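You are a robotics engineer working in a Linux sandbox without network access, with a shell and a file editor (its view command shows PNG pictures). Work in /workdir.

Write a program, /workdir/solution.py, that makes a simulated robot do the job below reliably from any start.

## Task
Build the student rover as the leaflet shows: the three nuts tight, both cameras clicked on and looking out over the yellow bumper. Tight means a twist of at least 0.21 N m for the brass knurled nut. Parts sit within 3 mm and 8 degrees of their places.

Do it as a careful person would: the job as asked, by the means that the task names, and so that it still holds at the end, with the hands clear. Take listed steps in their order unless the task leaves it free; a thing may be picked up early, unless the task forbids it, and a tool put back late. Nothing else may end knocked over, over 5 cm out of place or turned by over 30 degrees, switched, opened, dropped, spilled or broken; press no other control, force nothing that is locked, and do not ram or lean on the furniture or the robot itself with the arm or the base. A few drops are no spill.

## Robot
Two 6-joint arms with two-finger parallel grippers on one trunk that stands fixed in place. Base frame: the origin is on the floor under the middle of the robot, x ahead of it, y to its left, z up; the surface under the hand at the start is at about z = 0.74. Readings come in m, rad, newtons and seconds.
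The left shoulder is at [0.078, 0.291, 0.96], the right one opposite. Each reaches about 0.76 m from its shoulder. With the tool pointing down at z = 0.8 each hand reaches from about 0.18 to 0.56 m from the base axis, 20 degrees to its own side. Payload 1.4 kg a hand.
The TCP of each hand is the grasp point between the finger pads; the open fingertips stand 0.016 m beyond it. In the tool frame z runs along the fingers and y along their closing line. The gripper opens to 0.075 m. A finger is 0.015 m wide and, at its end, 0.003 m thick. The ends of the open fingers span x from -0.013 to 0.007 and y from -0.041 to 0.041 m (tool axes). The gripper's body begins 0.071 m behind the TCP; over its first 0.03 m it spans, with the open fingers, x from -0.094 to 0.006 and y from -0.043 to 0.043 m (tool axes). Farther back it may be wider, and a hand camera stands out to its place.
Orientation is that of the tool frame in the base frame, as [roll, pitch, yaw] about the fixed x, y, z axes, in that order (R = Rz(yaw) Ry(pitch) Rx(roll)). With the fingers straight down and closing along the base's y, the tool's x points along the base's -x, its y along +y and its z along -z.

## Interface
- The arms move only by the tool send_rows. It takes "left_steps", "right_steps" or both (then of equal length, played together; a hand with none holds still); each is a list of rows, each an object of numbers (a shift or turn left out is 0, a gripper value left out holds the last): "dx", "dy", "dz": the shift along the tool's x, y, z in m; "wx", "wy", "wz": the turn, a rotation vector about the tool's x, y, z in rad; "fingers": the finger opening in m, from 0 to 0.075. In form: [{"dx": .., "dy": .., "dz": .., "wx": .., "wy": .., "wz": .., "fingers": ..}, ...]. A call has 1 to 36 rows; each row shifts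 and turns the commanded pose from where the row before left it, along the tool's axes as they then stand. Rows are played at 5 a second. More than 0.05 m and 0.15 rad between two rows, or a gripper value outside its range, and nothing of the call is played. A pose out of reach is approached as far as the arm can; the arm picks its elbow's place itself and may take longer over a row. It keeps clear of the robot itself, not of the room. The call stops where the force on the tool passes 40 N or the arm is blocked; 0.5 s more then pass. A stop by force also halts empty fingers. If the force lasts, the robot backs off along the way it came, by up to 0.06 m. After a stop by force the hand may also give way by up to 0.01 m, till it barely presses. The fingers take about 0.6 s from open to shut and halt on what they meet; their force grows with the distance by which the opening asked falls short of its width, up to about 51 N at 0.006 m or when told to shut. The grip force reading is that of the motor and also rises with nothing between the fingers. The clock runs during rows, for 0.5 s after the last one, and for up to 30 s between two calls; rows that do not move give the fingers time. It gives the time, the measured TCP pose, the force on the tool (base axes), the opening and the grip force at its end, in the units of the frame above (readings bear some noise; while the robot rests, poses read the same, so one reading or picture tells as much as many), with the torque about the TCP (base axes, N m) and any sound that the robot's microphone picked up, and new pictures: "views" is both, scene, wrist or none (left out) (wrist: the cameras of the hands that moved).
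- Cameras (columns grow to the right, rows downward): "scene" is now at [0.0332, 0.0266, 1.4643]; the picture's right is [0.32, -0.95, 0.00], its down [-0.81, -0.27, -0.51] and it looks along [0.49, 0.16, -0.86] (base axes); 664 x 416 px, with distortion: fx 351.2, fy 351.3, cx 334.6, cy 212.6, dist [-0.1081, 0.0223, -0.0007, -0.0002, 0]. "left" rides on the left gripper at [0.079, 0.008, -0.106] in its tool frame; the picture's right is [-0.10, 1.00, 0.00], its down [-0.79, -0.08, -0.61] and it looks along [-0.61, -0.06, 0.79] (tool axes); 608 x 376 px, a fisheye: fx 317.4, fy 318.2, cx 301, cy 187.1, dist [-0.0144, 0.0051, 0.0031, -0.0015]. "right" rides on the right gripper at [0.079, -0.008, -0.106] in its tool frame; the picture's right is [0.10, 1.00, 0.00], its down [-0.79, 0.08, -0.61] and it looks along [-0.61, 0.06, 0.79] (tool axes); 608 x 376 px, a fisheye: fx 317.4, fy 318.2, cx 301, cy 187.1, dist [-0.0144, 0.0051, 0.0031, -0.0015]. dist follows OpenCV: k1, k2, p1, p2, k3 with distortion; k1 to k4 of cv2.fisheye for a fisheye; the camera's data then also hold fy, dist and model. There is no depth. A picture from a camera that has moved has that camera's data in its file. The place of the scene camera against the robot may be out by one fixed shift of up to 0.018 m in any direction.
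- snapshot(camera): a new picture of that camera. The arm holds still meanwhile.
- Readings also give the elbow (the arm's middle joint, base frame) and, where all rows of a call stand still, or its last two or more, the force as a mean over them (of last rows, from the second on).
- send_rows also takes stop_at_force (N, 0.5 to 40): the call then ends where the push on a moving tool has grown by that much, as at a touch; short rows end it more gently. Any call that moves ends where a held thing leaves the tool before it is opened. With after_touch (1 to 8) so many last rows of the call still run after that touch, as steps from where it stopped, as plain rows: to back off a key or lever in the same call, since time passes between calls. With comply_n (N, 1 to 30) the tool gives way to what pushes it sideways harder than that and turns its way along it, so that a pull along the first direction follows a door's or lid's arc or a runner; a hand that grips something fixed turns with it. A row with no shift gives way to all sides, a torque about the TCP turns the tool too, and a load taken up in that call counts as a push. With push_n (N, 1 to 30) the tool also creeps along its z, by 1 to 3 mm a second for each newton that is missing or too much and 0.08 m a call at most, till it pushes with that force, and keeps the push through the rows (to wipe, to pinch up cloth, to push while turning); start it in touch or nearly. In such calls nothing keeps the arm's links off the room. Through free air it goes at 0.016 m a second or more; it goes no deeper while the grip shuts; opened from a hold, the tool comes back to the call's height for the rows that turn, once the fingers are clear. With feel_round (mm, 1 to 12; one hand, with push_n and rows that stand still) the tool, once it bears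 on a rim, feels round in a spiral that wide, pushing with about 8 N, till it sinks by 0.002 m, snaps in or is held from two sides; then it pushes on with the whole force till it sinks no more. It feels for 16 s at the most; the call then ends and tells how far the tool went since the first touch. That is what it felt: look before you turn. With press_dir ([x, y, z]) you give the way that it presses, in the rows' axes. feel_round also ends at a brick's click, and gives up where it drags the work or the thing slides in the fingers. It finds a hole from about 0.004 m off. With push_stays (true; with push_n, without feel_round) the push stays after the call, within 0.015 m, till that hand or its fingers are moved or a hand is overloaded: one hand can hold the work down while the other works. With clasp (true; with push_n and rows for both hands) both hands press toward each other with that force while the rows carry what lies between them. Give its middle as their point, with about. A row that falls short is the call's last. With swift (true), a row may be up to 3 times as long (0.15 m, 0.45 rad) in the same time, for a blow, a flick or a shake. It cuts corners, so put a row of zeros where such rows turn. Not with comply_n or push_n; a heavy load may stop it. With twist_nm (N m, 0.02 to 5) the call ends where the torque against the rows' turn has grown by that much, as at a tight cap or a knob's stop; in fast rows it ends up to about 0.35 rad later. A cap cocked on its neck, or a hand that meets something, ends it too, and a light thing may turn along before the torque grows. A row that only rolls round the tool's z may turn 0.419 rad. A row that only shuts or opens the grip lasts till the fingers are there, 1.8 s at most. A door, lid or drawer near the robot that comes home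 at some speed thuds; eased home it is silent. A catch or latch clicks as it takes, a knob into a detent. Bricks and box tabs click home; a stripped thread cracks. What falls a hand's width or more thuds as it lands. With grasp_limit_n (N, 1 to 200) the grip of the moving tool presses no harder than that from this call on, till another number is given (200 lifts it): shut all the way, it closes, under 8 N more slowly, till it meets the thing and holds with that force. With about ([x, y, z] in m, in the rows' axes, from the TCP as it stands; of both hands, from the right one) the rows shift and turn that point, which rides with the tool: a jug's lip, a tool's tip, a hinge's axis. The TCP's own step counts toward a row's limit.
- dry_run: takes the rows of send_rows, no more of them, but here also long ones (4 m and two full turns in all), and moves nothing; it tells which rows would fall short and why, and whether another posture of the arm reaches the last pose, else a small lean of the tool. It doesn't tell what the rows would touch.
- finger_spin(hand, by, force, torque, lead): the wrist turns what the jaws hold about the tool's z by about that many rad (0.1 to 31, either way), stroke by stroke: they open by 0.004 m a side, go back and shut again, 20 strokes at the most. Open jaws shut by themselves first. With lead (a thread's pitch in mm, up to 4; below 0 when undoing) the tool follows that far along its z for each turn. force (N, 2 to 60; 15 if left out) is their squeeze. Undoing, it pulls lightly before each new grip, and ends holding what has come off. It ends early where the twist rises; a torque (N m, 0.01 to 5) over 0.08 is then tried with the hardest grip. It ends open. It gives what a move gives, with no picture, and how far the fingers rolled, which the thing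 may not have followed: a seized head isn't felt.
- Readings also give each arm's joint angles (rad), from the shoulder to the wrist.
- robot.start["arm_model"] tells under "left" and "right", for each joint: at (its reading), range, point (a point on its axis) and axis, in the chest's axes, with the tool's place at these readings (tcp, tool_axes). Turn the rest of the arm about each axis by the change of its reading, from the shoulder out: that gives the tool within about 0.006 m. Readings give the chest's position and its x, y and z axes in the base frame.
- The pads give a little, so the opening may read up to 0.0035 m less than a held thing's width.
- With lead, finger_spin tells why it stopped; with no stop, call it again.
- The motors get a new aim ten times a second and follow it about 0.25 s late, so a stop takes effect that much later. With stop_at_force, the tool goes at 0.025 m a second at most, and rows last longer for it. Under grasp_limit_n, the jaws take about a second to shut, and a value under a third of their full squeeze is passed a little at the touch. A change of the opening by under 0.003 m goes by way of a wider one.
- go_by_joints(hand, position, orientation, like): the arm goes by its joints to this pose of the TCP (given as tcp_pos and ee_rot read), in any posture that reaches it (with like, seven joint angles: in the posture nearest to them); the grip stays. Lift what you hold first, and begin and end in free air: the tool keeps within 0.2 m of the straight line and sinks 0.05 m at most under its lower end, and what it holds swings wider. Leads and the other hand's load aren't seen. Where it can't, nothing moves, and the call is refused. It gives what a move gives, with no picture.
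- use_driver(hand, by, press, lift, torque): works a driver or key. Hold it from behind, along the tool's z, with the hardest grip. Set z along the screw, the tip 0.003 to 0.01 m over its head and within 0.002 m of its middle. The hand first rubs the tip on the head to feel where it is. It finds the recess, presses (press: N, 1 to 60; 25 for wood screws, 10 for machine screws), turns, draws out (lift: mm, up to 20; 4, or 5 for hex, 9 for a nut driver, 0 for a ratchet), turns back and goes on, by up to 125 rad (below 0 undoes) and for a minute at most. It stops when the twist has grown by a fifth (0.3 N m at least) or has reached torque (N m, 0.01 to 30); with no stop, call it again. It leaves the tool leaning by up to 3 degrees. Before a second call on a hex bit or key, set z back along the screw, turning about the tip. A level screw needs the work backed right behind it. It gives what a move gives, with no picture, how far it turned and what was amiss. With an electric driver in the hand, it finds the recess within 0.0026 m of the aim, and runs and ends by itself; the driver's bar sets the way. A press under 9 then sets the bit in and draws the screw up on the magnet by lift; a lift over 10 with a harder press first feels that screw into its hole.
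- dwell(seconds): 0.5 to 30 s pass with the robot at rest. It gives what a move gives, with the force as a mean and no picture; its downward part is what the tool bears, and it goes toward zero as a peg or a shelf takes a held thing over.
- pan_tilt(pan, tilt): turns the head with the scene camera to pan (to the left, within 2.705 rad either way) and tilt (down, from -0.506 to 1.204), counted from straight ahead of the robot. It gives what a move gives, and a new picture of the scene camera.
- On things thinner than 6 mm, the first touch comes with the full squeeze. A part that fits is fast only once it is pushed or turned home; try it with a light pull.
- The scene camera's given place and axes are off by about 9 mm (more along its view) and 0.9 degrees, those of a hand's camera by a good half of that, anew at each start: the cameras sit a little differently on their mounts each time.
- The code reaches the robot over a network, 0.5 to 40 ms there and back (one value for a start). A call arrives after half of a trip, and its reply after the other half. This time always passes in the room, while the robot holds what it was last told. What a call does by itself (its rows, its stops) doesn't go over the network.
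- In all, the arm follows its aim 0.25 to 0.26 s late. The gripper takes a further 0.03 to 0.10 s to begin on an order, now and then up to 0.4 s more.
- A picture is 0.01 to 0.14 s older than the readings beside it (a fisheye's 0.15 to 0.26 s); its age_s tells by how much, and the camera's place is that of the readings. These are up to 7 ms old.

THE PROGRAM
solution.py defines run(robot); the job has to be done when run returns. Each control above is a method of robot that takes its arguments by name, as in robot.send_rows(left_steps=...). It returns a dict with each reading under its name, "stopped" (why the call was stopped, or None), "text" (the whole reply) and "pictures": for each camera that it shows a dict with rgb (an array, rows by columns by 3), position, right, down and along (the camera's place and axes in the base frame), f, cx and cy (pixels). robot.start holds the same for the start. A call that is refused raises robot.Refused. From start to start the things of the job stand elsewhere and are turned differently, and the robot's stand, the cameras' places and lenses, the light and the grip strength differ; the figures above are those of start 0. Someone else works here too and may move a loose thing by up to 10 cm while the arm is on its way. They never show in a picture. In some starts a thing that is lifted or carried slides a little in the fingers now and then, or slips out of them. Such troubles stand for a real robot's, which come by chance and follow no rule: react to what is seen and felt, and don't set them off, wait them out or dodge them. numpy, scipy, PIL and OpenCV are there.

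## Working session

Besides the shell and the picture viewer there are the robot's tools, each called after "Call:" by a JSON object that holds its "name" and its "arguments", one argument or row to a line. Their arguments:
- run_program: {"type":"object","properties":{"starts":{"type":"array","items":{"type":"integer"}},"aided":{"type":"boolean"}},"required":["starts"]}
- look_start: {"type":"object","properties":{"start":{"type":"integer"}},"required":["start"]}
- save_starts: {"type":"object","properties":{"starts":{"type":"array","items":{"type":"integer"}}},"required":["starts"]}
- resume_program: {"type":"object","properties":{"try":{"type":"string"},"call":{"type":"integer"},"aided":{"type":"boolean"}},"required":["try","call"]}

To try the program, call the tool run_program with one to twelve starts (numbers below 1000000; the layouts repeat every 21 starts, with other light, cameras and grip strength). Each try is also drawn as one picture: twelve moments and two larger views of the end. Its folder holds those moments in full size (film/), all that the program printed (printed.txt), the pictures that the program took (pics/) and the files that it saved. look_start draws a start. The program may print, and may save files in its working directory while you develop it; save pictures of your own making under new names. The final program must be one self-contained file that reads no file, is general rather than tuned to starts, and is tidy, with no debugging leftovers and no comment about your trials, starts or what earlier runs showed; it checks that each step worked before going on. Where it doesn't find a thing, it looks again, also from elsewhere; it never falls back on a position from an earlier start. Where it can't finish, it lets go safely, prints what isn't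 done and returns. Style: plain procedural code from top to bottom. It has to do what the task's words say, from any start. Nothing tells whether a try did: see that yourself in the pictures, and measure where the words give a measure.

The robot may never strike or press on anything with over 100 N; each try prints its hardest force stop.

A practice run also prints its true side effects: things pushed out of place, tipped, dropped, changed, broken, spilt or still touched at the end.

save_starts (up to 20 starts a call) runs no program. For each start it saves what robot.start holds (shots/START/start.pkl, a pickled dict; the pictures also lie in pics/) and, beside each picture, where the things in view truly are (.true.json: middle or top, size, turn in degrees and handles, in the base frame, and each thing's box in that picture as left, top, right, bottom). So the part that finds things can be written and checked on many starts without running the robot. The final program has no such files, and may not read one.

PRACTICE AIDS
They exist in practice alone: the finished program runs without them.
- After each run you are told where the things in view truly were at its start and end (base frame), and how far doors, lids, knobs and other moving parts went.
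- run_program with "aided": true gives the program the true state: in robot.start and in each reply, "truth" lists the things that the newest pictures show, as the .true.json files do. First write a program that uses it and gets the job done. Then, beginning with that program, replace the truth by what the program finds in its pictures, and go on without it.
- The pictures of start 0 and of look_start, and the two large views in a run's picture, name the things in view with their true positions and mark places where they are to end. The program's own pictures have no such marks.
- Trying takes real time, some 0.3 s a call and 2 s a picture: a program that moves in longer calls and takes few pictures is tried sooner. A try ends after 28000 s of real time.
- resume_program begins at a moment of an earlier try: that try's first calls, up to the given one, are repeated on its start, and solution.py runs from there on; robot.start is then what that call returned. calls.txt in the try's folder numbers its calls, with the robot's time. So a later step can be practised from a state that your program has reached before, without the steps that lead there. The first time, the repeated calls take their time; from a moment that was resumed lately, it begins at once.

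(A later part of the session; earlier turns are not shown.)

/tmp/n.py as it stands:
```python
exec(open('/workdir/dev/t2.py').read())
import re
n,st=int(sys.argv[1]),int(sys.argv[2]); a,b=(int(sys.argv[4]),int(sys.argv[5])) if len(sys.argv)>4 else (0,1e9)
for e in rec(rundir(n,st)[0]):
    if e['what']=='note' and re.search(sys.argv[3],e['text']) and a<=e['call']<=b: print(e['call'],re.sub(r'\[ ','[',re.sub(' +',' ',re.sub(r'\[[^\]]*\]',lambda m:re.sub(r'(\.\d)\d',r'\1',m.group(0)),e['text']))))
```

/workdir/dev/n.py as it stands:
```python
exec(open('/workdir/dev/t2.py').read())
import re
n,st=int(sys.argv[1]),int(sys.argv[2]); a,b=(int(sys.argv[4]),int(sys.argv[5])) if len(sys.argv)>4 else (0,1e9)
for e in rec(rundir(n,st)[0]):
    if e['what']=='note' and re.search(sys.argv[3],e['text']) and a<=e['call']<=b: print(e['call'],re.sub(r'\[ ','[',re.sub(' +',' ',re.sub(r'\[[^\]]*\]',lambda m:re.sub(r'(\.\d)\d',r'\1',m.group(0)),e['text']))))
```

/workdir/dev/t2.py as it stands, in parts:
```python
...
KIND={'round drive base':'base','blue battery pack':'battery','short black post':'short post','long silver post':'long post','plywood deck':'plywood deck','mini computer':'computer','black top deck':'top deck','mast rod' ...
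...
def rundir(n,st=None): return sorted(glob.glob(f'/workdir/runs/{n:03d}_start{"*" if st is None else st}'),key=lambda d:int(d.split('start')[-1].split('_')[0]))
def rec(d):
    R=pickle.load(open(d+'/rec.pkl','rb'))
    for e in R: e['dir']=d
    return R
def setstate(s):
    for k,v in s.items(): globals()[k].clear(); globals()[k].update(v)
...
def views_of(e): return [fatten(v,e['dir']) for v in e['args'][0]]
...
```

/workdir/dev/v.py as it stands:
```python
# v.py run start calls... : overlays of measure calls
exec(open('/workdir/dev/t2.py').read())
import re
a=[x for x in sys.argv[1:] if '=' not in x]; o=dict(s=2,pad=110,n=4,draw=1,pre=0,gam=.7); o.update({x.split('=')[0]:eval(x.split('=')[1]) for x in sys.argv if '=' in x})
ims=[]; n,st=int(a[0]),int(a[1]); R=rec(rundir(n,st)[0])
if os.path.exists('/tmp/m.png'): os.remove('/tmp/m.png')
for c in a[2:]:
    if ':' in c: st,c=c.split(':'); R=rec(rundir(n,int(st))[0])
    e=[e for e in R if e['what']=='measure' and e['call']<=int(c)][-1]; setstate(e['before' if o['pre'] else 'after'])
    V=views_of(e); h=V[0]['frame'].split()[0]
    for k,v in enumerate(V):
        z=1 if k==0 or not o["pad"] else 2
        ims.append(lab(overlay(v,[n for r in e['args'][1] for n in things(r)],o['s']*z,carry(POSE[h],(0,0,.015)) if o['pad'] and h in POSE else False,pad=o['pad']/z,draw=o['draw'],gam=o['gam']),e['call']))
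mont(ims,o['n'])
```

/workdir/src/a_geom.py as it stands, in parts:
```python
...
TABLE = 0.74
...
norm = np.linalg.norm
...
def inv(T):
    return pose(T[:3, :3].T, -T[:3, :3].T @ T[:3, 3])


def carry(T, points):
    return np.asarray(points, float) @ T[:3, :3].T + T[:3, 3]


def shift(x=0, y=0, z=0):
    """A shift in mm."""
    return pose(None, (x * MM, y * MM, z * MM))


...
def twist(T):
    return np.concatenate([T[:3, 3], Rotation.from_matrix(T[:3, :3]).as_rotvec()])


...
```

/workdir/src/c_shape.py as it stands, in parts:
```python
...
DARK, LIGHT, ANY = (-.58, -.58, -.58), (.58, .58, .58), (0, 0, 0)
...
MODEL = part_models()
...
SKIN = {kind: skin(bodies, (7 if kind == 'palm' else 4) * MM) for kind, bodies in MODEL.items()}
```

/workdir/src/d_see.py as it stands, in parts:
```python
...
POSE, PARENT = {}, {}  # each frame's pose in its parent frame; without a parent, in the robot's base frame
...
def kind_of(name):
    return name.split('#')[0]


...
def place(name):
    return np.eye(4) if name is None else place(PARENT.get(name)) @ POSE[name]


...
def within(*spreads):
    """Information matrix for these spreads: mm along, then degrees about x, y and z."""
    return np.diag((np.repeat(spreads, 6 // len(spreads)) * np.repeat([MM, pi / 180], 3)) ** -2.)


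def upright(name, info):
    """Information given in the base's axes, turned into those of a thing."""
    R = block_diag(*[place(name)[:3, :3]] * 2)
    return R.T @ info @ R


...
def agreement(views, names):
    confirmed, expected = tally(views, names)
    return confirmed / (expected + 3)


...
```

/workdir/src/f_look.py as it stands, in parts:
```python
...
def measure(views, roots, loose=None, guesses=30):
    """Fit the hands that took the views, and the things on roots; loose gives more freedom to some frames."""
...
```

View /tmp/m.png

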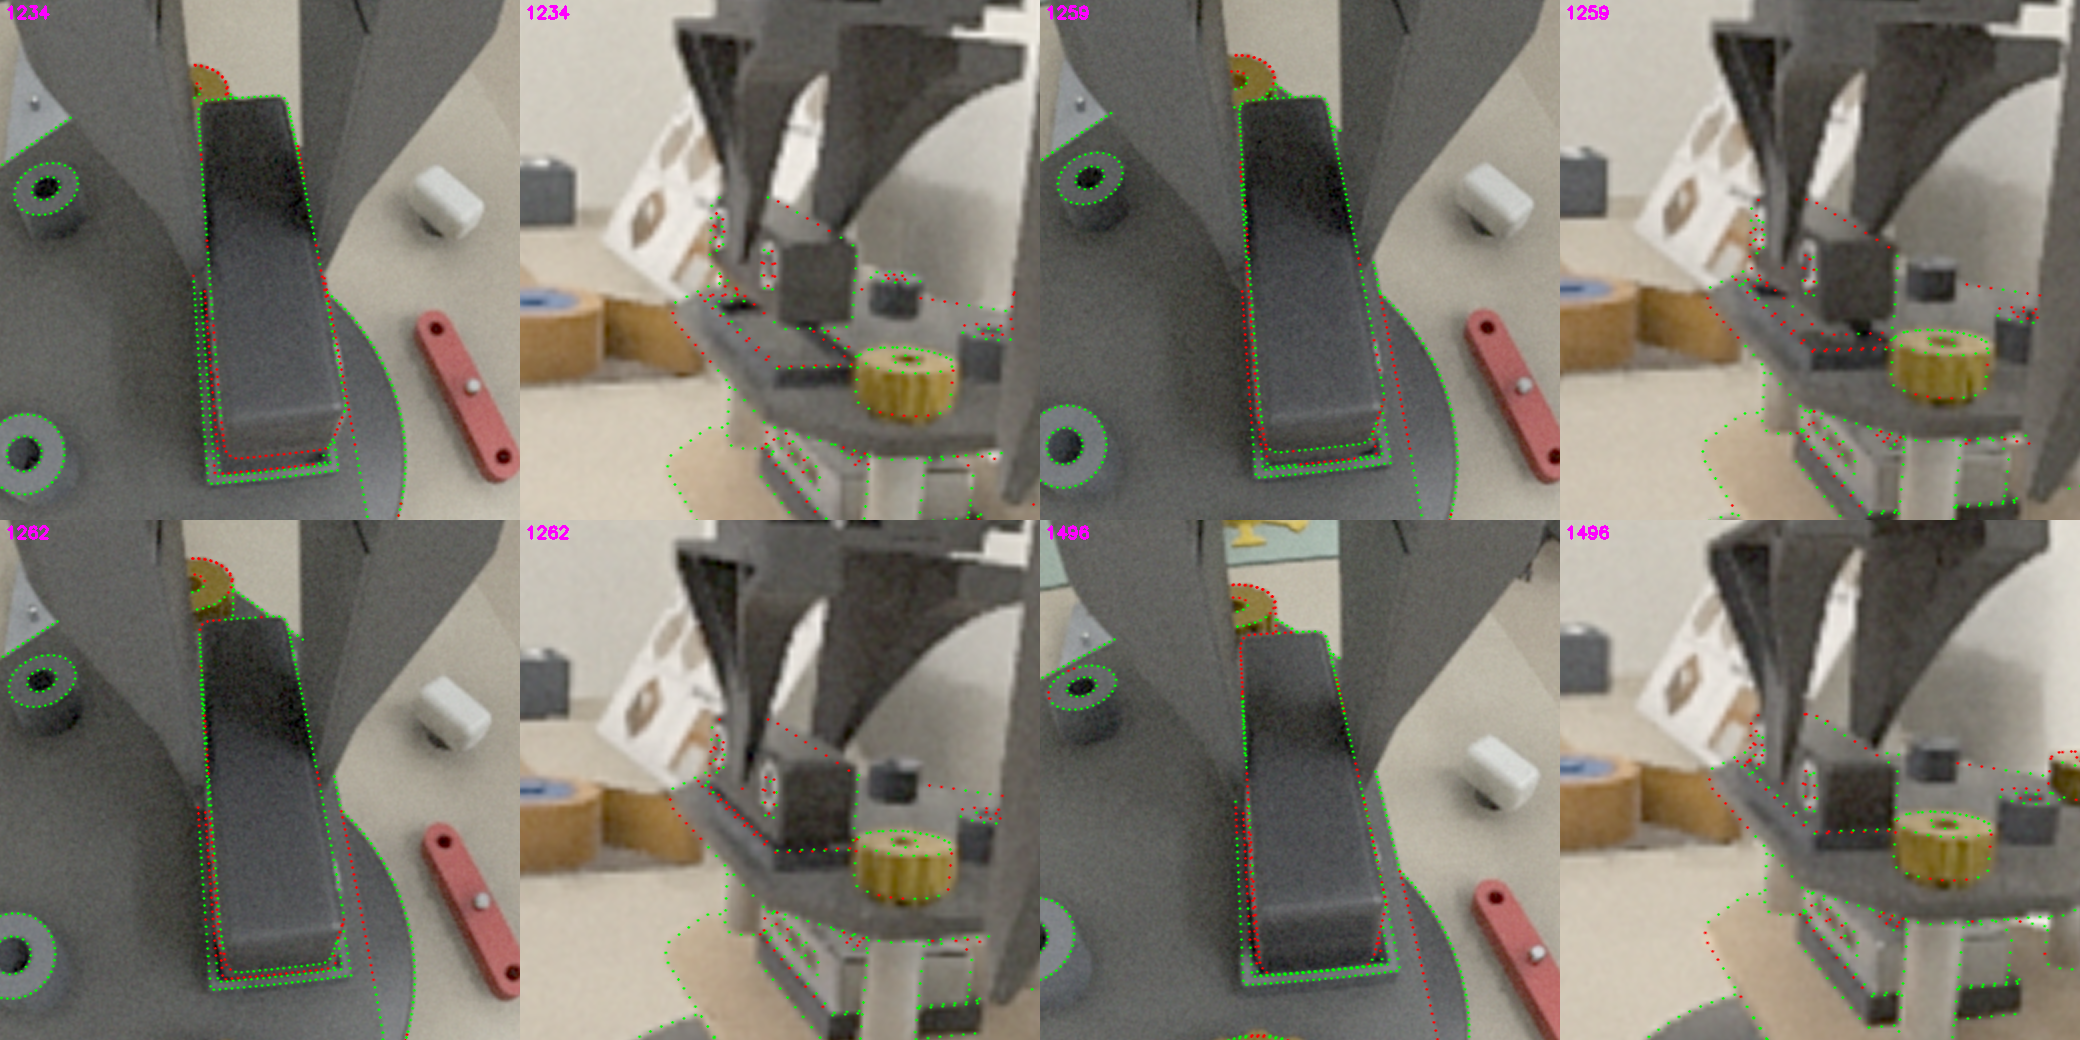

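```bash
cd /workdir && python3 dev/n.py 027 137 '' 190 520 | cut -c1-200 | grep -v 'at grip' | awk '/battery/{f=1} f' | head -90; echo; python3 dev/n.py 027 140 '' 150 400 | cut -c1-200 | grep -v 'hover\|load' | awk '/battery/{f=1} f' | head -40
```

```text
193 SEATED battery#0 0.81 [-0.1 0.3 0.4] [0.0 0.2 0.1]
193 CHECK put battery#0 cpu 39 real 382
193 PLAN battery#1 2.92 left 66 l0 p0 y-97 rel0
196 pick look battery#1 0.84 0.84 [-1.2 0.4 -0.3 9.1 -4.9 3.4]
200 pick look battery#1 0.84 0.84 [-0.2 1.5 -1.2 9.7 -2.7 5.3]
216 gripped 65.7 59.7 0.78 [0.7 0.2 0.9 5.0 -7.2 4.2]
217 CHECK picked battery#1 cpu 40 real 413
217 insert 1.13
221 WIDE grip#left [3.4 0.9 12. -62.9 -132.5 15.7 ]
221 load 0.65 0.62 592.5 [3.4 0.9 12.0 -64.3 -133.3 15.4]
221 hover 0 [-4.2 2.2 0.4] [8.5 3.9 -0.8 ]
227 load 0.61 0.62 564.5 [3.3 0.9 12.1 -65.7 -129.2 15.7 ]
227 hover 1 [0.2 0.5 3.3] [0.6 -0.3 -0.2]
232 load 0.64 0.62 561.5 [3.2 0.8 12.2 -66.6 -128.0 16.3]
232 hover 2 [1.6 0.5 3.8] [0.5 -0.6 -0.1]
236 load 0.66 0.64 561.0 [3.2 0.8 12.2 -67.7 -125.5 16.2]
236 hover 3 [1.6 0.6 4.2] [0.3 -0.5 -0.1 ]
241 load 0.65 0.64 566.0 [3.2 0.8 12.3 -67.1 -124.7 15.3]
241 hover 4 [0.9 0.7 4. ] [0.3 -0.4 -0.0]
246 load 0.67 0.64 558.0 [3.3 0.8 12.3 -66.6 -124.6 16.1]
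246 hover 5 [2.1 0.7 4.0] [0.2 -0.7 0.0]
251 load 0.67 0.64 558.5 [3.3 0.8 12.3 -65.9 -124.2 15.5]
251 hover 6 [2.1 0.4 3.9] [0.1 -0.7 0. ]
257 load 0.6 0.64 581.5 [3.3 0.8 12.2 -66.8 -122.0 16.3]
257 ENGAGE battery#1 [-0.4 1.7 1.6] [-1.3, -1.6, 10.7]
258 draw off 6.12
265 load 0.62 0.59 874.5 [3.2 0.8 12.3 -66.3 -118.4 14.1]
265 hover 0 [-3.1 1.9 6.3] [0.3 0.7 0.0]
272 load 0.61 0.58 848.5 [3.2 0.8 12.4 -66.1 -117.9 15.3]
272 hover 1 [2.2 1. 5.1] [-0.1 -1.0 -0.0]
278 load 0.62 0.59 856.0 [3.2 0.8 12.4 -65.7 -115.8 14.9]
278 hover 2 [1.0 0.9 4.0] [-0.2 -0.7 0.0]
284 load 0.61 0.61 842.0 [3.1 0.8 12.5 -66.9 -113.5 15.5]
284 hover 3 [2.3 0.6 3.9] [-0.4 -0.9 0.0]
288 load 0.6 0.6 849.0 [3.2 0.8 12.4 -66.0 -112.9 15.5 ]
288 hover 4 [1.9 -0.1 4.8] [-0.4 -1.0 -0.0]
291 load 0.58 0.59 862.5 [3.2 0.8 12.3 -64.6 -114.2 15.4]
291 ENGAGE battery#1 [0.4 1.0 1.0] [-1.5, -0.4, 10.8]
292 draw off 5.69
299 load 0.62 0.57 849.0 [3.2 0.8 12.4 -64.2 -115.4 15.0]
299 hover 0 [-1.0 1.4 8.4] [0.6 0.3 0.1]
306 load 0.59 0.59 852.5 [3.2 0.8 12.4 -64.1 -114.2 15.1]
306 hover 1 [1.8 0.5 4.9] [0.1 -1.0 0.1 ]
311 load 0.6 0.6 851.5 [3.2 0.8 12.3 -63.2 -110.8 14.8]
311 hover 2 [1.2 0.5 3.6] [-0.0 -0.8 0.0]
317 load 0.63 0.62 845.0 [3.2 0.8 12.4 -63.7 -111.2 15.0]
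317 hover 3 [2.6 0.3 3.8] [-0.1 -1.1 0.1]
322 load 0.61 0.6 855.5 [3.2 0.8 12.4 -62.9 -113.8 14.7]
322 hover 4 [1.3 0.4 3.8] [0.0 -0.9 -0.0]
328 load 0.6 0.6 854.0 [3.2 0.8 12.4 -62.7 -110.8 15.2]
328 hover 5 [1.4 0.0 4.2 ] [-0.2 -1.0 0.0]
331 load 0.56 0.59 860.0 [3.3 0.9 12.2 -61.1 -116.0 15.8]
331 ENGAGE battery#1 [0.1 1.3 0.1] [-1.1, -1.2, 10.2]
332 draw off 6.62
333 TROUBLE battery#1 the battery did not go in ['insert']
344 CHECK picked battery#1 cpu 57 real 635
344 insert 4.49
350 load 0.67 0.58 799.5 [3.0 0.0 14.6 -40.4 -126.2 3.8]
350 hover 0 [-0.4 -2.7 8.3] [-1.0 1.1 1.3 ]
355 load 0.71 0.62 787.5 [2.8 -0.1 14.9 -30.2 -122.6 5.1]
355 hover 1 [1.1 -0.1 1.6 ] [-0.5 0.1 0.1]
361 load 0.73 0.61 807.5 [2.7 -0.1 15.0 -23.8 -121.7 7.8]
361 hover 2 [0.8 -4.1 4.9] [-1.2 0.2 -0.1]
367 load 0.72 0.59 805.5 [2.7 -0.1 14.9 -20.0 -121.7 9.7]
367 hover 3 [1.3 -1.5 4.7 ] [-0.8 0.3 0.0]
373 load 0.72 0.6 811.0 [2.7 -0.0 14.9 -16.4 -122.7 11.2]
373 hover 4 [3.6 -2.0 5.0] [-1.0 -0.4 0.1]
377 load 0.71 0.62 779.0 [2.7 -0.0 14.9 -14.5 -120.4 12.1]
377 hover 5 [1.1 -0.9 5.0] [-0.7 0.1 0.1]
383 load 0.71 0.6 806.5 [2.7 -0.0 14.9 -12.8 -121.8 13.0]
383 hover 6 [1.8 -1.3 4.5] [-0.8 0.0 0.0]
388 load 0.71 0.62 797.0 [2.6 -0.0 15.0 -12.4 -114.0 12.8]
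388 ENGAGE battery#1 [-0.0 0.1 -3.9 ] [2.4, -1.5, 7.3]
389 draw off 6.02
396 load 0.71 0.62 794.0 [2.7 -0.0 14.9 -13.4 -118.2 11.9]
396 hover 0 [-2.1 0.9 5.3] [-0.1 0.9 0.1 ]
402 load 0.72 0.63 781.5 [2.7 -0.0 14.9 -13.0 -119.6 12.5]
402 hover 1 [1.0 -0.5 4.7] [-0.8 -0.3 -0.0]
405 load 0.71 0.62 793.5 [2.6 -0.0 15.0 -13.2 -112.2 12.6]
405 ENGAGE battery#1 [-0.3 0.4 -3.8] [2.8, -1.3, 7.2]
406 draw off 8.11
413 load 0.71 0.61 801.5 [2.7 -0.0 15.0 -13.1 -116.7 13.1]
413 hover 0 [0.3 0.0 4.4 ] [-0.1 0.6 0.0]
420 load 0.73 0.63 781.0 [2.7 -0.0 14.9 -12.3 -117.9 12.9]
420 hover 1 [1.4 -2.0 5.6 ] [-1.1 -0.8 0.0]
426 load 0.72 0.63 781.5 [2.7 -0.0 14.9 -12.1 -117.7 12.9 ]
426 hover 2 [1.2 -1.4 4.2] [-0.9 -0.6 -0.0]
432 load 0.72 0.63 779.5 [2.8 -0.0 14.9 -11.1 -120.1 13.6]
432 hover 3 [2.3 -1.7 4.1] [-1.1 -0.8 0.0]
438 load 0.72 0.63 781.5 [2.8 -0.0 14.8 -11.8 -122.4 13.4]

158 PLAN battery#0 3.07 left 66 l0 p10 y-91 rel10
161 pick look battery#0 0.42 0.42 [0.5 0.5 -0.1 7.3 -8.6 2.0]
161 TROUBLE battery#0 the battery is not where it was ['fetch', 'pick', 'approach']
171 PLAN battery#0 3.24 left 66 l0 p10 y-92 rel10
174 pick look battery#0 0.44 0.44 [0.8 1.5 -0.2 9. -7.2 2.4]
178 pick look battery#0 0.42 0.42 [-1.1 -0.4 -1.3 9.0 -11.1 0.8]
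191 at grip [2.0 -3.4 14.8 -20.8 -27.2 -19.0]
194 WIDE battery#0 [-14.3 -0.9 0.0 -17.2 -1.1 -29.9]
194 gripped 0.0 40.8 0.42 [-6.5 -12.7 -16.3 -30.2 -34.1 -5.9]
194 TROUBLE battery#0 the fingers missed the battery ['fetch', 'pick']
204 REFIND battery#0 True True [19.3 -1.9]
219 SEEK battery#0 [0.4 -0.0] 3 True 124.4 0.78 [475.6 -41.1 740.0] 0.21
219 PLAN battery#0 5.75 left 34 l0 p15 y-4 p15 y-0 to l0 0.39 0.36
222 pick look battery#0 0.8 0.8 [0.3 0.5 -0.1 5.6 -5.2 1.4]
224 pick look battery#0 0.75 0.75 [0.5 0.2 1.2 5.9 -8.3 2.2]
237 at grip [-0.0 -0.2 0.3 2.7 1.6 3.0]
240 gripped 33.5 52.9 0.65 [1.3 0.0 1.5 -1.0 3.8 1.8]
249 PLAN battery#0 3.04 left 66 l0 p5 y-270 rel5
252 pick look battery#0 0.84 0.84 [0.1 -2.6 0. -15.0 -2.1 -2.0]
256 pick look battery#0 0.83 0.83 [-0.1 -2.1 -0.4 -13.1 0.4 -0.3]
259 at grip [-0.0 -0.0 -1.2 -0.7 -1.5 -2.1]
262 gripped 65.6 53.2 0.74 [-0.3 -0.0 0.9 6.5 -0.1 1.6]
263 CHECK picked battery#0 cpu 88 real 557
263 insert 1.19
285 ENGAGE battery#0 [-0.2 0.0 -10.9] [-0.2, 0.5, 4.0]
292 SEATED battery#0 0.79 [0.1 0.3 0.3] [0.1 -0.1 -0.2]
294 CHECK put battery#0 cpu 92 real 628
294 PLAN battery#1 3.59 left 66 l0 p0 y-95 rel0
297 pick look battery#1 0.79 0.79 [-1.2 -1.0 0.1 5. -8.8 -1.6]
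305 pick look battery#1 0.8 0.8 [-0.7 -0.0 -0.4 7.0 -10.3 2.3]
312 at grip [-0.5 0.6 -0.6 -7.7 -5.9 -6.3]
315 gripped 65.6 52.3 0.71 [0.0 0.1 0.4 -5.6 -13. 4.7]
316 CHECK picked battery#1 cpu 94 real 657
316 insert 1.7
352 ENGAGE battery#1 [-0.4 0.0 -10.5] [0.2, 0.0, 5.6]
358 SEATED battery#1 0.77 [0.1 0.0 0.1] [-0.0 -0.0 -0.0]
358 CHECK put battery#1 cpu 99 real 735
358 PLAN plywood deck 2.25 left 55 l0 p5 y-263 rel5
361 pick look plywood deck 0.73 0.73 [0.9 -2.0 -1.4 -22.3 -9.1 0.5]
364 pick look plywood deck 0.73 0.73 [1.1 -3. -2. -22.6 -6.9 -2.9]
```

```bash
cd /workdir && python3 dev/v.py 027 137 216 221 257 350 388 140:161 174 194 pad=150 s=1.5 n=5 gam=.6; python3 dev/n.py 027 137 '' 438 600 | cut -c1-200 | grep -v 'at grip\|hover' | head -30
```

```text
438 load 0.72 0.63 781.5 [2.8 -0.0 14.8 -11.8 -122.4 13.4]
441 load 0.7 0.64 788.0 [2.7 -0.0 14.9 -13.2 -114.9 12.4]
441 ENGAGE battery#1 [-0.3 0.0 -3.7] [2.1, -1.8, 9.4]
442 draw off 5.18
443 TROUBLE battery#1 the battery did not go in ['insert']
445 draw off 7.98
458 load 0.77 0.63 491.5 [2.6 0.4 15.3 -11.3 -125.8 13.9]
465 REFIND battery#1 True True [-0.0 -1.4]
476 SEEK battery#1 [0.3 0.3] 3 True 149.8 0.77 [328.3 340.1 740.0] 0.25
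476 PLAN battery#1 3.24 left 66 l0 p-0 y60 rel0
479 pick look battery#1 0.78 0.78 [0.7 -0.8 2.0 -6.9 0.7 7.9]
482 pick look battery#1 0.78 0.78 [0.6 -1.3 1.8 -7.6 4.5 6.0]
486 gripped 65.7 59.7 0.68 [0.4 -0.2 -0.7 0.5 -4.7 -1.6]
487 CHECK picked battery#1 cpu 106 real 929
487 insert 1.26
493 load 0.46 0.62 805.5 [0.4 -0.1 -0.3 -1.2 2.5 -2.9]
500 load 0.51 0.63 783.0 [0.5 -0.1 -0.4 -0.2 2.3 -4.9]
503 load 0.6 0.59 834.0 [0.4 -0.0 -0.8 -2.5 2.0 -2.7]
503 ENGAGE battery#1 [-0.3 0.0 -10.5] [-0.2, 0.1, 3.8]
510 SEATED battery#1 0.65 [-0.1 -0.0 0.2] [-0.1 -0.0 0.0]
512 CHECK put battery#1 cpu 109 real 977
512 PLAN plywood deck 1.96 left 55 l0 p5 y-266 rel5
515 pick look plywood deck 0.69 0.69 [2.4 -2.2 2.2 -13.2 -6.3 1.4]
517 pick look plywood deck 0.67 0.67 [2.9 -2.7 2.7 -16.1 -8.2 0.9]
527 gripped 54.1 59.4 0.68 [0. -0.1 0.1 -3.7 -2.0 0.0]
528 CHECK picked plywood deck cpu 111 real 1001
528 insert 1.35
531 load 0.68 0.52 9.5 [0.0 -0.0 -0.0 -1.4 0.0 0.3]
537 load 0.68 0.57 9.5 [0.0 -0.0 -0.0 -1.4 -0.0 0.4]
540 load 0.69 0.59 9.0 [0.0 -0.0 -0.0 -1.0 -0.2 0.5]
```

View /tmp/m.png

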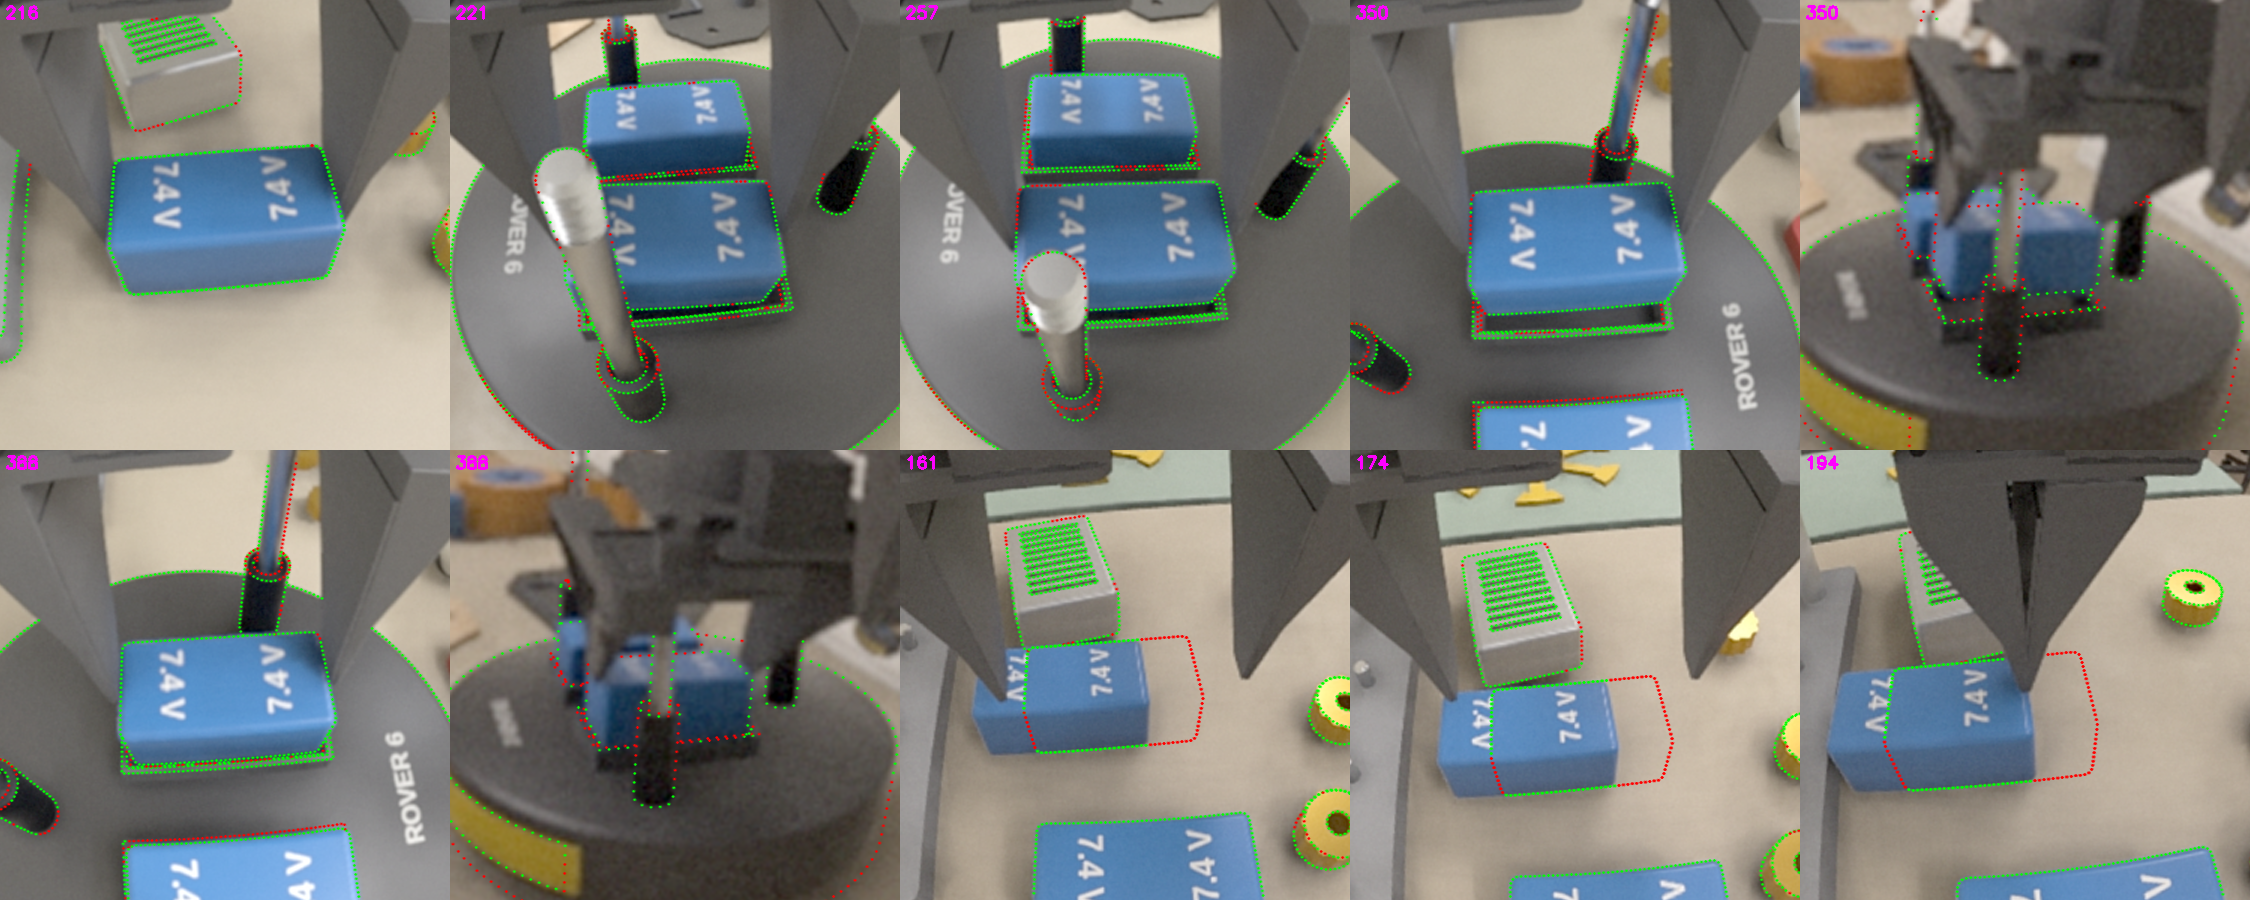

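```bash
cd /workdir && ls dev runs | tr '\n' ' ' | cut -c1-1500; echo; cat dev/ed.py dev/par.sh; cat > /tmp/q.py <<'E'
exec(open('/workdir/dev/t2.py').read())
R=rec(rundir(27,139)[0])
e=[e for e in R if e['what']=='truth'][-1]
print(e['truth'][0]); print([t['name'] for t in e['truth']])
import re
for n in (21,24,27):
  for d in rundir(n):
    R=rec(d)
    for e in R:
        if e['what']=='note' and e['text'].startswith('at grip'):
            x=np.array(re.findall(r'-?\d+\.\d*',e['text']),float)
            if norm(x[:3])>3.5: print(d[-12:],e['call'],e['text'])
        if e['what']=='note' and e['text'].startswith('WIDE grip'): print(d[-12:],e['call'],e['text'])
E
python3 /tmp/q.py
```

```text
dev: NOTES.md armerr.pkl armfit.py c.py cam.py cams4.pkl cat.py dims.json dims.py dims1.json e2.py e3.py e4.py e5.py ed.py f.py hooks.py kin.py lint.py mounts.pkl mounts2.pkl mv0.py n.py nut.py p.py par.sh plan.py pm.py r.py res.sh rum.py shape.py sk.py st.py stats.py stops.py sv.py t2.py taps.py taps2.py tl.py tq.py track.py v.py x1.py x2.py x3.py x4.py x5.py x6.py x7.py  runs: 002_start1 004_start4 005_start4 006_start0 006_start1 006_start3 006_start6 007_start1 008_start1 008_start2 009_start1 009_start2 010_start0 010_start3 010_start5 011_start3 011_start6 012_start1 012_start2 012_start3 012_start6 013_start3 014_start3 015_start10 015_start11 015_start13 015_start18 015_start5 015_start7 015_start8 015_start9 016_start0 017_start13 017_start18 017_start6 017_start9 018_start18 018_start23 018_start24 018_start25 018_start26 018_start28 018_start30 018_start31 019_start25 020_start0 020_start1 020_start2 020_start3 020_start4 020_start5 020_start6 020_start7 020_start8 020_start9 021_start100 021_start101 021_start102 021_start103 021_start104 021_start105 021_start106 021_start107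 021_start108 021_start109 021_start110 021_start111 022_start103 022_start104 022_start106 023_start102 023_start104 023_start105 024_start112 024_start113 024_start114 024_start115 024_start116 024_start117 024_start118 024_start119 024_start120 024_start121 025_start100 025_start114 026_start114 027_start133 027_start134 027_start135 027_start136 027_start137 027_start138 027_start139 027_

import os; os.chdir('/workdir')
def sub(f,a,b):
    f='src/'+[x for x in os.listdir('src') if x.startswith(f)][0]
    s=open(f).read(); assert s.count(a)==1,(f,a,s.count(a)); open(f,'w').write(s.replace(a,b))
def cut(f,a,b,new):
    f='src/'+[x for x in os.listdir('src') if x.startswith(f)][0]
    s=open(f).read(); i=s.index(a); j=s.index(b,i+1) if b else len(s); open(f,'w').write(s[:i]+new+s[j:])
#!/bin/bash
cd /workdir; f=$1; shift; (OMP_NUM_THREADS=1 python3 $f 0 "$@" > /tmp/r0 2>&1 & OMP_NUM_THREADS=1 python3 $f 1 "$@" > /tmp/r1 2>&1; wait); cat /tmp/r0 /tmp/r1
{'name': 'round drive base', 'centre': [0.52, 0.232, 0.826], 'size': [0.22, 0.22, 0.171], 'yaw': -94.0, 'tilt': 0, 'foot_top_z': [0.74, 0.911]}
['round drive base', 'long silver post', 'short black post', 'long silver post', 'plywood deck', 'black top deck', 'mast rod', 'mast rod', 'red crossbar', 'brass knurled nut', 'brass knurled nut', 'brass knurled nut', 'stereo camera', 'white mast camera', 'leaflet']
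021_start100 76 at grip [  2.68  -1.37   2.4   -8.46 -22.06   1.91]
021_start100 369 at grip [-1.98  3.14 -4.31  6.49  4.92 15.04]
021_start101 141 at grip [-3.44  3.21 -6.25  8.2   3.73  4.04]
021_start106 706 at grip [-1.9   2.61 -2.02  4.18  6.84  0.39]
021_start106 1099 at grip [  1.43  -0.04   3.5  -10.66  -9.45   3.37]
021_start107 356 at grip [-2.7   1.64 -5.11 -0.37 -4.16  4.68]
021_start109 275 at grip [  2.12  -1.3    3.06  -6.3  -10.21  -2.13]
021_start110 45 at grip [-5.8   2.35 -5.77 15.54 11.7   5.63]
024_start113 451 at grip [ 1.45 -1.11  4.25 -5.9  -7.48  5.29]
024_start115 162 at grip [ 1.46  1.2  16.13 12.16 -8.76 18.14]
024_start115 1236 at grip [-3.54  0.45  7.36 -0.78  3.66 -3.74]
024_start117 235 at grip [  2.11  -2.2    1.9   -4.1  -22.36   0.58]
024_start117 486 WIDE grip#left [  3.07   0.11  -1.14  11.37 -79.61  39.1 ]
024_start117 551 at grip [-2.33 -2.06  8.91 -3.48  4.9   4.58]
024_start117 742 WIDE grip#left [-2.5  -0.8   6.5  -7.14 28.96 12.76]
024_start118 423 at grip [-2.23  2.17 -2.43  4.71 -0.54  8.69]
024_start119 469 at grip [-3.11  2.98 -3.49  6.72 11.63  0.31]
024_start121 542 WIDE grip#left [  6.42   1.46  -0.6  -34.02 -47.1   57.69]
027_start136 1213 at grip [ 1.08 -0.93  3.41 -1.05 -5.03 12.4 ]
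027_start137 221 WIDE grip#left [   3.42    0.91   12.    -62.91 -132.54   15.7 ]
027_start137 619 at grip [-3.12  2.17 -3.08  6.18  2.28  7.66]
027_start140 191 at grip [  2.03  -3.4   14.89 -20.86 -27.28 -19.03]
027_start141 124 WIDE grip#left [   3.56    0.1     6.49   -3.96 -156.26    1.51]
027_start141 213 WIDE grip#left [   0.11    0.31    4.55    1.76 -101.08    8.21]
```

```bash
cd /workdir && cat > dev/load.py <<'E'
# load.py half variant[,variant] [kinds]: replay the looks at held parts, against truth
exec(open('/workdir/dev/t2.py').read())
def note(*a): pass
KIND.update({'stereo camera':'black camera','white mast camera':'white camera'})
half=int(sys.argv[1]); kinds=sys.argv[3].split(',') if len(sys.argv)>3 else None
exec(open('/workdir/dev/loadvar.py').read())
def centre(kind): P=SKIN[kind]; return (P.min(0)+P.max(0))/2
def true_rel(tr,name):
    b=[t for t in tr if t['name']=='round drive base']
    if not b: return None
    est=carry(place(name),centre(kind_of(name)))-POSE['base'][:3,3]
    c=[np.array(t['centre'])-(*b[0]['centre'][:2],TABLE) for t in tr if KIND.get(t['name'])==kind_of(name)]
    c=[x for x in c if norm(x-est)<.02]
    return c[0] if c else None
dirs=[d for n in (21,24,27) for d in rundir(n)][half::2]
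for var in sys.argv[2].split(','):
  out=[]
  for d in dirs:
    R=rec(d); truth={e['call']:e['truth'] for e in R if e['what']=='truth'}; key=None
    for e in R:
        if e['what']!='measure' or len(e['args'])<3 or 'grip#left' not in e['args'][2] or e['args'][1][0]!='base' or len(e['args'][1])!=2: continue
        name=e['args'][1][-1]
        if kinds and kind_of(name) not in kinds: continue
        setstate(e['before']); k=POSE[name].tobytes()
        if k!=key: key=k; st=dict(now=shift(z=8),anchor=shift(z=8)); i=0
        V=views_of(e); POSE['grip#left']=st['now']
        VAR[var](V,name,st); st['now']=POSE['grip#left']; i+=1
        tr=None
        for v in V:
            if tr is None and v['call'] in truth: tr=true_rel(truth[v['call']],name)
        est=carry(place(name),centre(kind_of(name)))-POSE['base'][:3,3]
        out.append(dict(d=d[-12:],call=e['call'],name=name,i=i,err=None if tr is None else (est-tr)*1e3,x=twist(shift(z=-8)@POSE['grip#left'])*U,ag=agreement(V,[name]),n=len(V)))
  pickle.dump(out,open(f'/tmp/load_{var}_{half}.pkl','wb'))
E
cat > dev/loadvar.py <<'E'
G=within(.7,.3,.7,.5,1.2,.5)
def tone(t): MODEL['black camera'][0]['tone']=t
def walk(V,name,st,G=G): measure(V,['base',name],{'grip#left':G})
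def anch(V,name,st,G=G):
    POSE['grip#left']=st['anchor']; walk(V,name,st,G)
    x=twist(inv(st['anchor'])@POSE['grip#left'])
    if x@G@x>9: st['anchor']=POSE['grip#left']
VAR=dict(old=lambda *a:(tone(DARK),walk(*a)),any=lambda *a:(tone(ANY),walk(*a)),anch=lambda *a:(tone(DARK),anch(*a)),anyanch=lambda *a:(tone(ANY),anch(*a)))
E
cat > dev/loadsum.py <<'E'
import pickle,sys,numpy as np
np.set_printoptions(suppress=True,precision=2,linewidth=200)
for var in sys.argv[1].split(','):
    D=sum([pickle.load(open(f'/tmp/load_{var}_{h}.pkl','rb')) for h in (0,1)],[])
    for k in dict.fromkeys(x['name'].split('#')[0] for x in D):
        S=[x for x in D if x['name'].startswith(k) and x['err'] is not None]
        if not S: continue
        E=np.array([x['err'] for x in S]); r=np.linalg.norm(E[:,:2]-np.median(E[:,:2],0),axis=1)
        print(f'{var:8}{k:14}',len(S),'med',np.median(E,0),'sd',E.std(0),'>1.7: %.3f'%(r>1.7).mean(),'in hand rms',np.sqrt((np.array([x['x'] for x in S])**2).mean(0)))
        if len(sys.argv)>2:
            for x,rr in zip(S,r):
                if rr>float(sys.argv[2]): print('    ',x['d'],x['call'],x['i'],x['n'],x['err'],x['x'],round(x['ag'],2))
E
time dev/par.sh dev/load.py old,any,anch,anyanch 'black camera'; python3 dev/loadsum.py old,any,anch,anyanch
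```

```text
old     black camera   42 med [-0.41 -1.81 -1.04] sd [0.56 1.49 0.81] >1.7: 0.381 in hand rms [1.11 0.16 1.31 0.39 0.5  0.36]
any     black camera   42 med [-0.1  -0.92  0.08] sd [0.53 1.07 0.32] >1.7: 0.214 in hand rms [0.21 0.21 0.72 0.35 0.93 0.75]
anch    black camera   42 med [-0.37 -1.74 -1.  ] sd [0.56 1.43 0.6 ] >1.7: 0.310 in hand rms [1.05 0.14 1.   0.19 0.55 0.35]
anyanch black camera   42 med [-0.16 -0.91 -0.05] sd [0.53 1.03 0.38] >1.7: 0.119 in hand rms [0.22 0.15 0.57 0.2  0.68 0.55]
real	4m47.624s
user	7m45.286s
sys	0m16.800s
```

```bash
cd /workdir && python3 - <<'E'
s=open('dev/load.py').read()
s=s.replace("VAR[var](V,name,st); st","(setstate(e['after']) if var=='rec' else VAR[var](V,name,st)); st")
s=s.replace("""    b=[t for t in tr if t['name']=='round drive base']
    if not b: return None
    est=carry(place(name),centre(kind_of(name)))-POSE['base'][:3,3]
""","""    b=[t for t in tr if KIND.get(t['name'])==ref(name)]
    if not b: return None
    est=est_rel(name)
""").replace("        est=carry(place(name),centre(kind_of(name)))-POSE['base'][:3,3]","        est=est_rel(name)")
s=s.replace("def true_rel","""def ref(name): return 'top deck' if kind_of(name) in('black camera','mast','crossbar','white camera') else 'plywood deck' if name=='computer' else 'base'
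def est_rel(name): return carry(place(name),centre(kind_of(name)))-np.append(carry(place(ref(name)),centre(ref(name)))[:2],TABLE)
def true_rel""")
s=s.replace("for n in (21,24,27)","for n in eval(os.environ.get('RUNS','21,27'))")
open('dev/load.py','w').write(s)
E
cat >> dev/loadvar.py <<'E'
def alln(V,name,st):
    B=[b for b in MODEL[kind_of(name)] if 'planes' in b and b['tone']==DARK]
    for b in B: b['tone']=ANY
    anch(V,name,st)
    for b in B: b['tone']=DARK
VAR['all']=alln
E
(time dev/par.sh dev/load.py rec,all; python3 dev/loadsum.py rec,all) > /tmp/o 2>&1; cat /tmp/o
```

```text
real	7m21.060s
user	13m32.473s
sys	0m5.195s
rec     short post     278 med [ 0.5  -0.32 -0.34] sd [1.43 0.95 0.42] >1.7: 0.324 in hand rms [0.49 0.07 0.86 0.18 1.17 0.1 ]
rec     battery        280 med [-0.3   0.07  0.1 ] sd [0.78 0.58 0.42] >1.7: 0.043 in hand rms [1.15 0.31 5.05 1.08 2.71 0.32]
rec     plywood deck   101 med [ 0.21  0.14 -0.28] sd [0.57 0.86 0.56] >1.7: 0.079 in hand rms [0.09 0.04 0.97 0.31 0.24 0.1 ]
rec     long post      321 med [ 0.38 -0.17 -0.04] sd [1.41 1.03 0.54] >1.7: 0.349 in hand rms [0.4  0.08 0.43 0.15 0.61 0.13]
rec     computer       133 med [-0.35  0.17  0.39] sd [0.6  0.63 0.36] >1.7: 0.000 in hand rms [0.84 0.23 0.67 0.41 0.29 0.32]
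rec     top deck       108 med [ 0.44  0.67 -0.09] sd [0.57 0.93 0.34] >1.7: 0.120 in hand rms [0.09 0.03 0.16 0.07 0.64 0.08]
rec     nut            158 med [ 0.17 -0.15 -0.09] sd [1.4  0.91 0.96] >1.7: 0.348 in hand rms [0.27 0.07 0.4  0.3  0.96 0.1 ]
rec     black camera   28 med [-0.82 -2.   -0.94] sd [0.36 1.09 0.9 ] >1.7: 0.143 in hand rms [1.34 0.19 1.56 0.43 0.54 0.42]
rec     mast           192 med [ 0.18 -0.29  0.17] sd [0.85 0.56 0.37] >1.7: 0.057 in hand rms [0.43 0.04 0.41 0.13 0.77 0.15]
rec     crossbar       102 med [-0.48 -0.25  1.46] sd [0.54 0.55 0.3 ] >1.7: 0.000 in hand rms [0.54 0.1  1.22 0.29 0.8  0.47]
rec     white camera   29 med [-1.07  0.09 -0.41] sd [0.7  0.55 0.31] >1.7: 0.034 in hand rms [0.22 0.08 0.39 0.13 0.36 0.16]
all     short post     278 med [ 0.37 -0.32 -0.3 ] sd [1.41 0.94 0.4 ] >1.7: 0.345 in hand rms [0.45 0.07 0.81 0.12 1.12 0.07]
all     battery        280 med [-0.25  0.09  0.1 ] sd [0.79 0.56 0.41] >1.7: 0.036 in hand rms [1.18 0.3  5.01 1.13 2.74 0.27]
all     plywood deck   101 med [ 0.21  0.13 -0.28] sd [0.57 0.86 0.56] >1.7: 0.069 in hand rms [0.09 0.04 0.97 0.3  0.24 0.1 ]
all     long post      321 med [ 0.29 -0.14  0.01] sd [1.38 1.02 0.51] >1.7: 0.352 in hand rms [0.32 0.06 0.26 0.13 0.33 0.11]
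all     computer       133 med [-0.28  0.21  0.4 ] sd [0.61 0.63 0.36] >1.7: 0.000 in hand rms [0.83 0.2  0.66 0.27 0.3  0.24]
all     top deck       108 med [ 0.38  0.72 -0.07] sd [0.55 0.92 0.34] >1.7: 0.111 in hand rms [0.09 0.03 0.16 0.07 0.64 0.08]
all     nut            158 med [-0.01 -0.07 -0.04] sd [1.42 0.89 0.99] >1.7: 0.361 in hand rms [0.12 0.06 0.2  0.12 0.62 0.04]
all     black camera   28 med [-0.57 -0.96 -0.08] sd [0.35 0.57 0.42] >1.7: 0.000 in hand rms [0.23 0.12 0.5  0.19 0.52 0.58]
all     mast           192 med [ 0.13 -0.29  0.16] sd [0.85 0.56 0.38] >1.7: 0.052 in hand rms [0.32 0.04 0.29 0.12 0.44 0.14]
all     crossbar       102 med [-0.44 -0.26  1.47] sd [0.54 0.55 0.3 ] >1.7: 0.000 in hand rms [0.53 0.07 1.2  0.17 0.74 0.4 ]
all     white camera   29 med [-1.16  0.09 -0.42] sd [0.72 0.55 0.32] >1.7: 0.034 in hand rms [0.17 0.06 0.29 0.08 0.27 0.09]
```

```bash
cd /workdir && sed -i "s/out.append(dict(d=d\[-12:\],/out.append(dict(rel=est,R=POSE['left'][:3,:3],d=d[-12:],/" dev/load.py && python3 - <<'E'
s=open('dev/loadsum.py').read()
s=s.replace("    for k in dict","""    for d in {x['d'] for x in D}:
        S=[x for x in D if x['d']==d and x['err'] is not None]; P=[x for x in S if 'post' in x['name'] or 'nut' in x['name']]
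        J=lambda x:np.array([-x['rel'][1],x['rel'][0],0]); a=np.median([x['err']@J(x)/(J(x)@J(x)) for x in P])
        for x in S:
            e=x['err']-a*J(x); y=x['R'][:2,1]/np.linalg.norm(x['R'][:2,1]); x['err']=np.array([e[0]*y[1]-e[1]*y[0],e[:2]@y,e[2]])
    for k in dict""")
open('dev/loadsum.py','w').write(s)
E
cat >> dev/loadvar.py <<'E'
def grav(V,name,st):
    B=[b for b in MODEL[kind_of(name)] if 'planes' in b and b['tone']==DARK]
    for b in B: b['tone']=ANY
    anch(V,name,st,upright('grip#left',within(.35,.35,1.2,1.2,1.2,1.2))+within(99,.3,99,.5,99,.5))
    for b in B: b['tone']=DARK
VAR['grav']=grav
E
(time dev/par.sh dev/load.py rec,grav; python3 dev/loadsum.py rec,grav) > /tmp/o 2>&1; cat /tmp/o
```

```text
real	6m47.775s
user	12m47.007s
sys	0m5.163s
rec     short post     278 med [ 0.46 -0.   -0.34] sd [0.62 0.5  0.42] >1.7: 0.018 in hand rms [0.49 0.07 0.86 0.18 1.17 0.1 ]
rec     battery        280 med [-0.17  0.02  0.1 ] sd [0.47 0.45 0.42] >1.7: 0.004 in hand rms [1.15 0.31 5.05 1.08 2.71 0.32]
rec     plywood deck   101 med [-0.17 -0.18 -0.28] sd [0.87 0.59 0.56] >1.7: 0.089 in hand rms [0.09 0.04 0.97 0.31 0.24 0.1 ]
rec     long post      321 med [ 0.32  0.02 -0.04] sd [0.74 0.52 0.54] >1.7: 0.047 in hand rms [0.4  0.08 0.43 0.15 0.61 0.13]
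rec     computer       133 med [-0.32 -0.36  0.39] sd [0.57 0.57 0.36] >1.7: 0.000 in hand rms [0.84 0.23 0.67 0.41 0.29 0.32]
rec     top deck       108 med [ 0.38  0.61 -0.09] sd [0.64 0.91 0.34] >1.7: 0.139 in hand rms [0.09 0.03 0.16 0.07 0.64 0.08]
rec     nut            158 med [ 0.23  0.19 -0.09] sd [0.62 0.53 0.96] >1.7: 0.019 in hand rms [0.27 0.07 0.4  0.3  0.96 0.1 ]
rec     black camera   28 med [ 0.93 -0.78 -0.94] sd [0.71 0.36 0.9 ] >1.7: 0.000 in hand rms [1.34 0.19 1.56 0.43 0.54 0.42]
rec     mast           192 med [ 0.16 -0.32  0.17] sd [0.62 0.48 0.37] >1.7: 0.021 in hand rms [0.43 0.04 0.41 0.13 0.77 0.15]
rec     crossbar       102 med [-0.34  0.03  1.46] sd [0.54 0.73 0.3 ] >1.7: 0.020 in hand rms [0.54 0.1  1.22 0.29 0.8  0.47]
rec     white camera   29 med [-1.1  -0.04 -0.41] sd [0.7  0.65 0.31] >1.7: 0.034 in hand rms [0.22 0.08 0.39 0.13 0.36 0.16]
grav    short post     278 med [ 0.29 -0.01 -0.29] sd [0.54 0.5  0.4 ] >1.7: 0.000 in hand rms [0.43 0.07 0.79 0.11 1.11 0.06]
grav    battery        280 med [-0.12 -0.01  0.05] sd [0.45 0.44 0.41] >1.7: 0.004 in hand rms [1.14 0.29 5.04 1.11 2.61 0.27]
grav    plywood deck   101 med [-0.16 -0.18 -0.28] sd [0.88 0.59 0.56] >1.7: 0.089 in hand rms [0.09 0.04 0.97 0.3  0.24 0.1 ]
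grav    long post      321 med [0.18 0.02 0.01] sd [0.68 0.52 0.52] >1.7: 0.022 in hand rms [0.25 0.05 0.23 0.12 0.43 0.1 ]
grav    computer       133 med [-0.31 -0.28  0.36] sd [0.63 0.59 0.38] >1.7: 0.008 in hand rms [0.81 0.17 0.61 0.24 0.27 0.21]
grav    top deck       108 med [ 0.34  0.62 -0.06] sd [0.63 0.9  0.34] >1.7: 0.130 in hand rms [0.09 0.03 0.16 0.07 0.64 0.08]
grav    nut            158 med [ 0.1   0.17 -0.  ] sd [0.61 0.55 1.  ] >1.7: 0.032 in hand rms [0.06 0.05 0.15 0.1  0.61 0.03]
grav    black camera   28 med [-0.09 -0.53 -0.01] sd [0.48 0.36 0.4 ] >1.7: 0.000 in hand rms [0.13 0.12 0.58 0.16 0.5  0.55]
grav    mast           192 med [-0.   -0.32  0.18] sd [0.71 0.48 0.36] >1.7: 0.047 in hand rms [0.29 0.03 0.25 0.12 0.44 0.14]
grav    crossbar       102 med [-0.28  0.01  1.44] sd [0.53 0.72 0.3 ] >1.7: 0.029 in hand rms [0.54 0.06 1.22 0.15 0.75 0.39]
grav    white camera   29 med [-1.15 -0.06 -0.36] sd [0.73 0.64 0.33] >1.7: 0.034 in hand rms [0.12 0.06 0.22 0.07 0.27 0.08]
```

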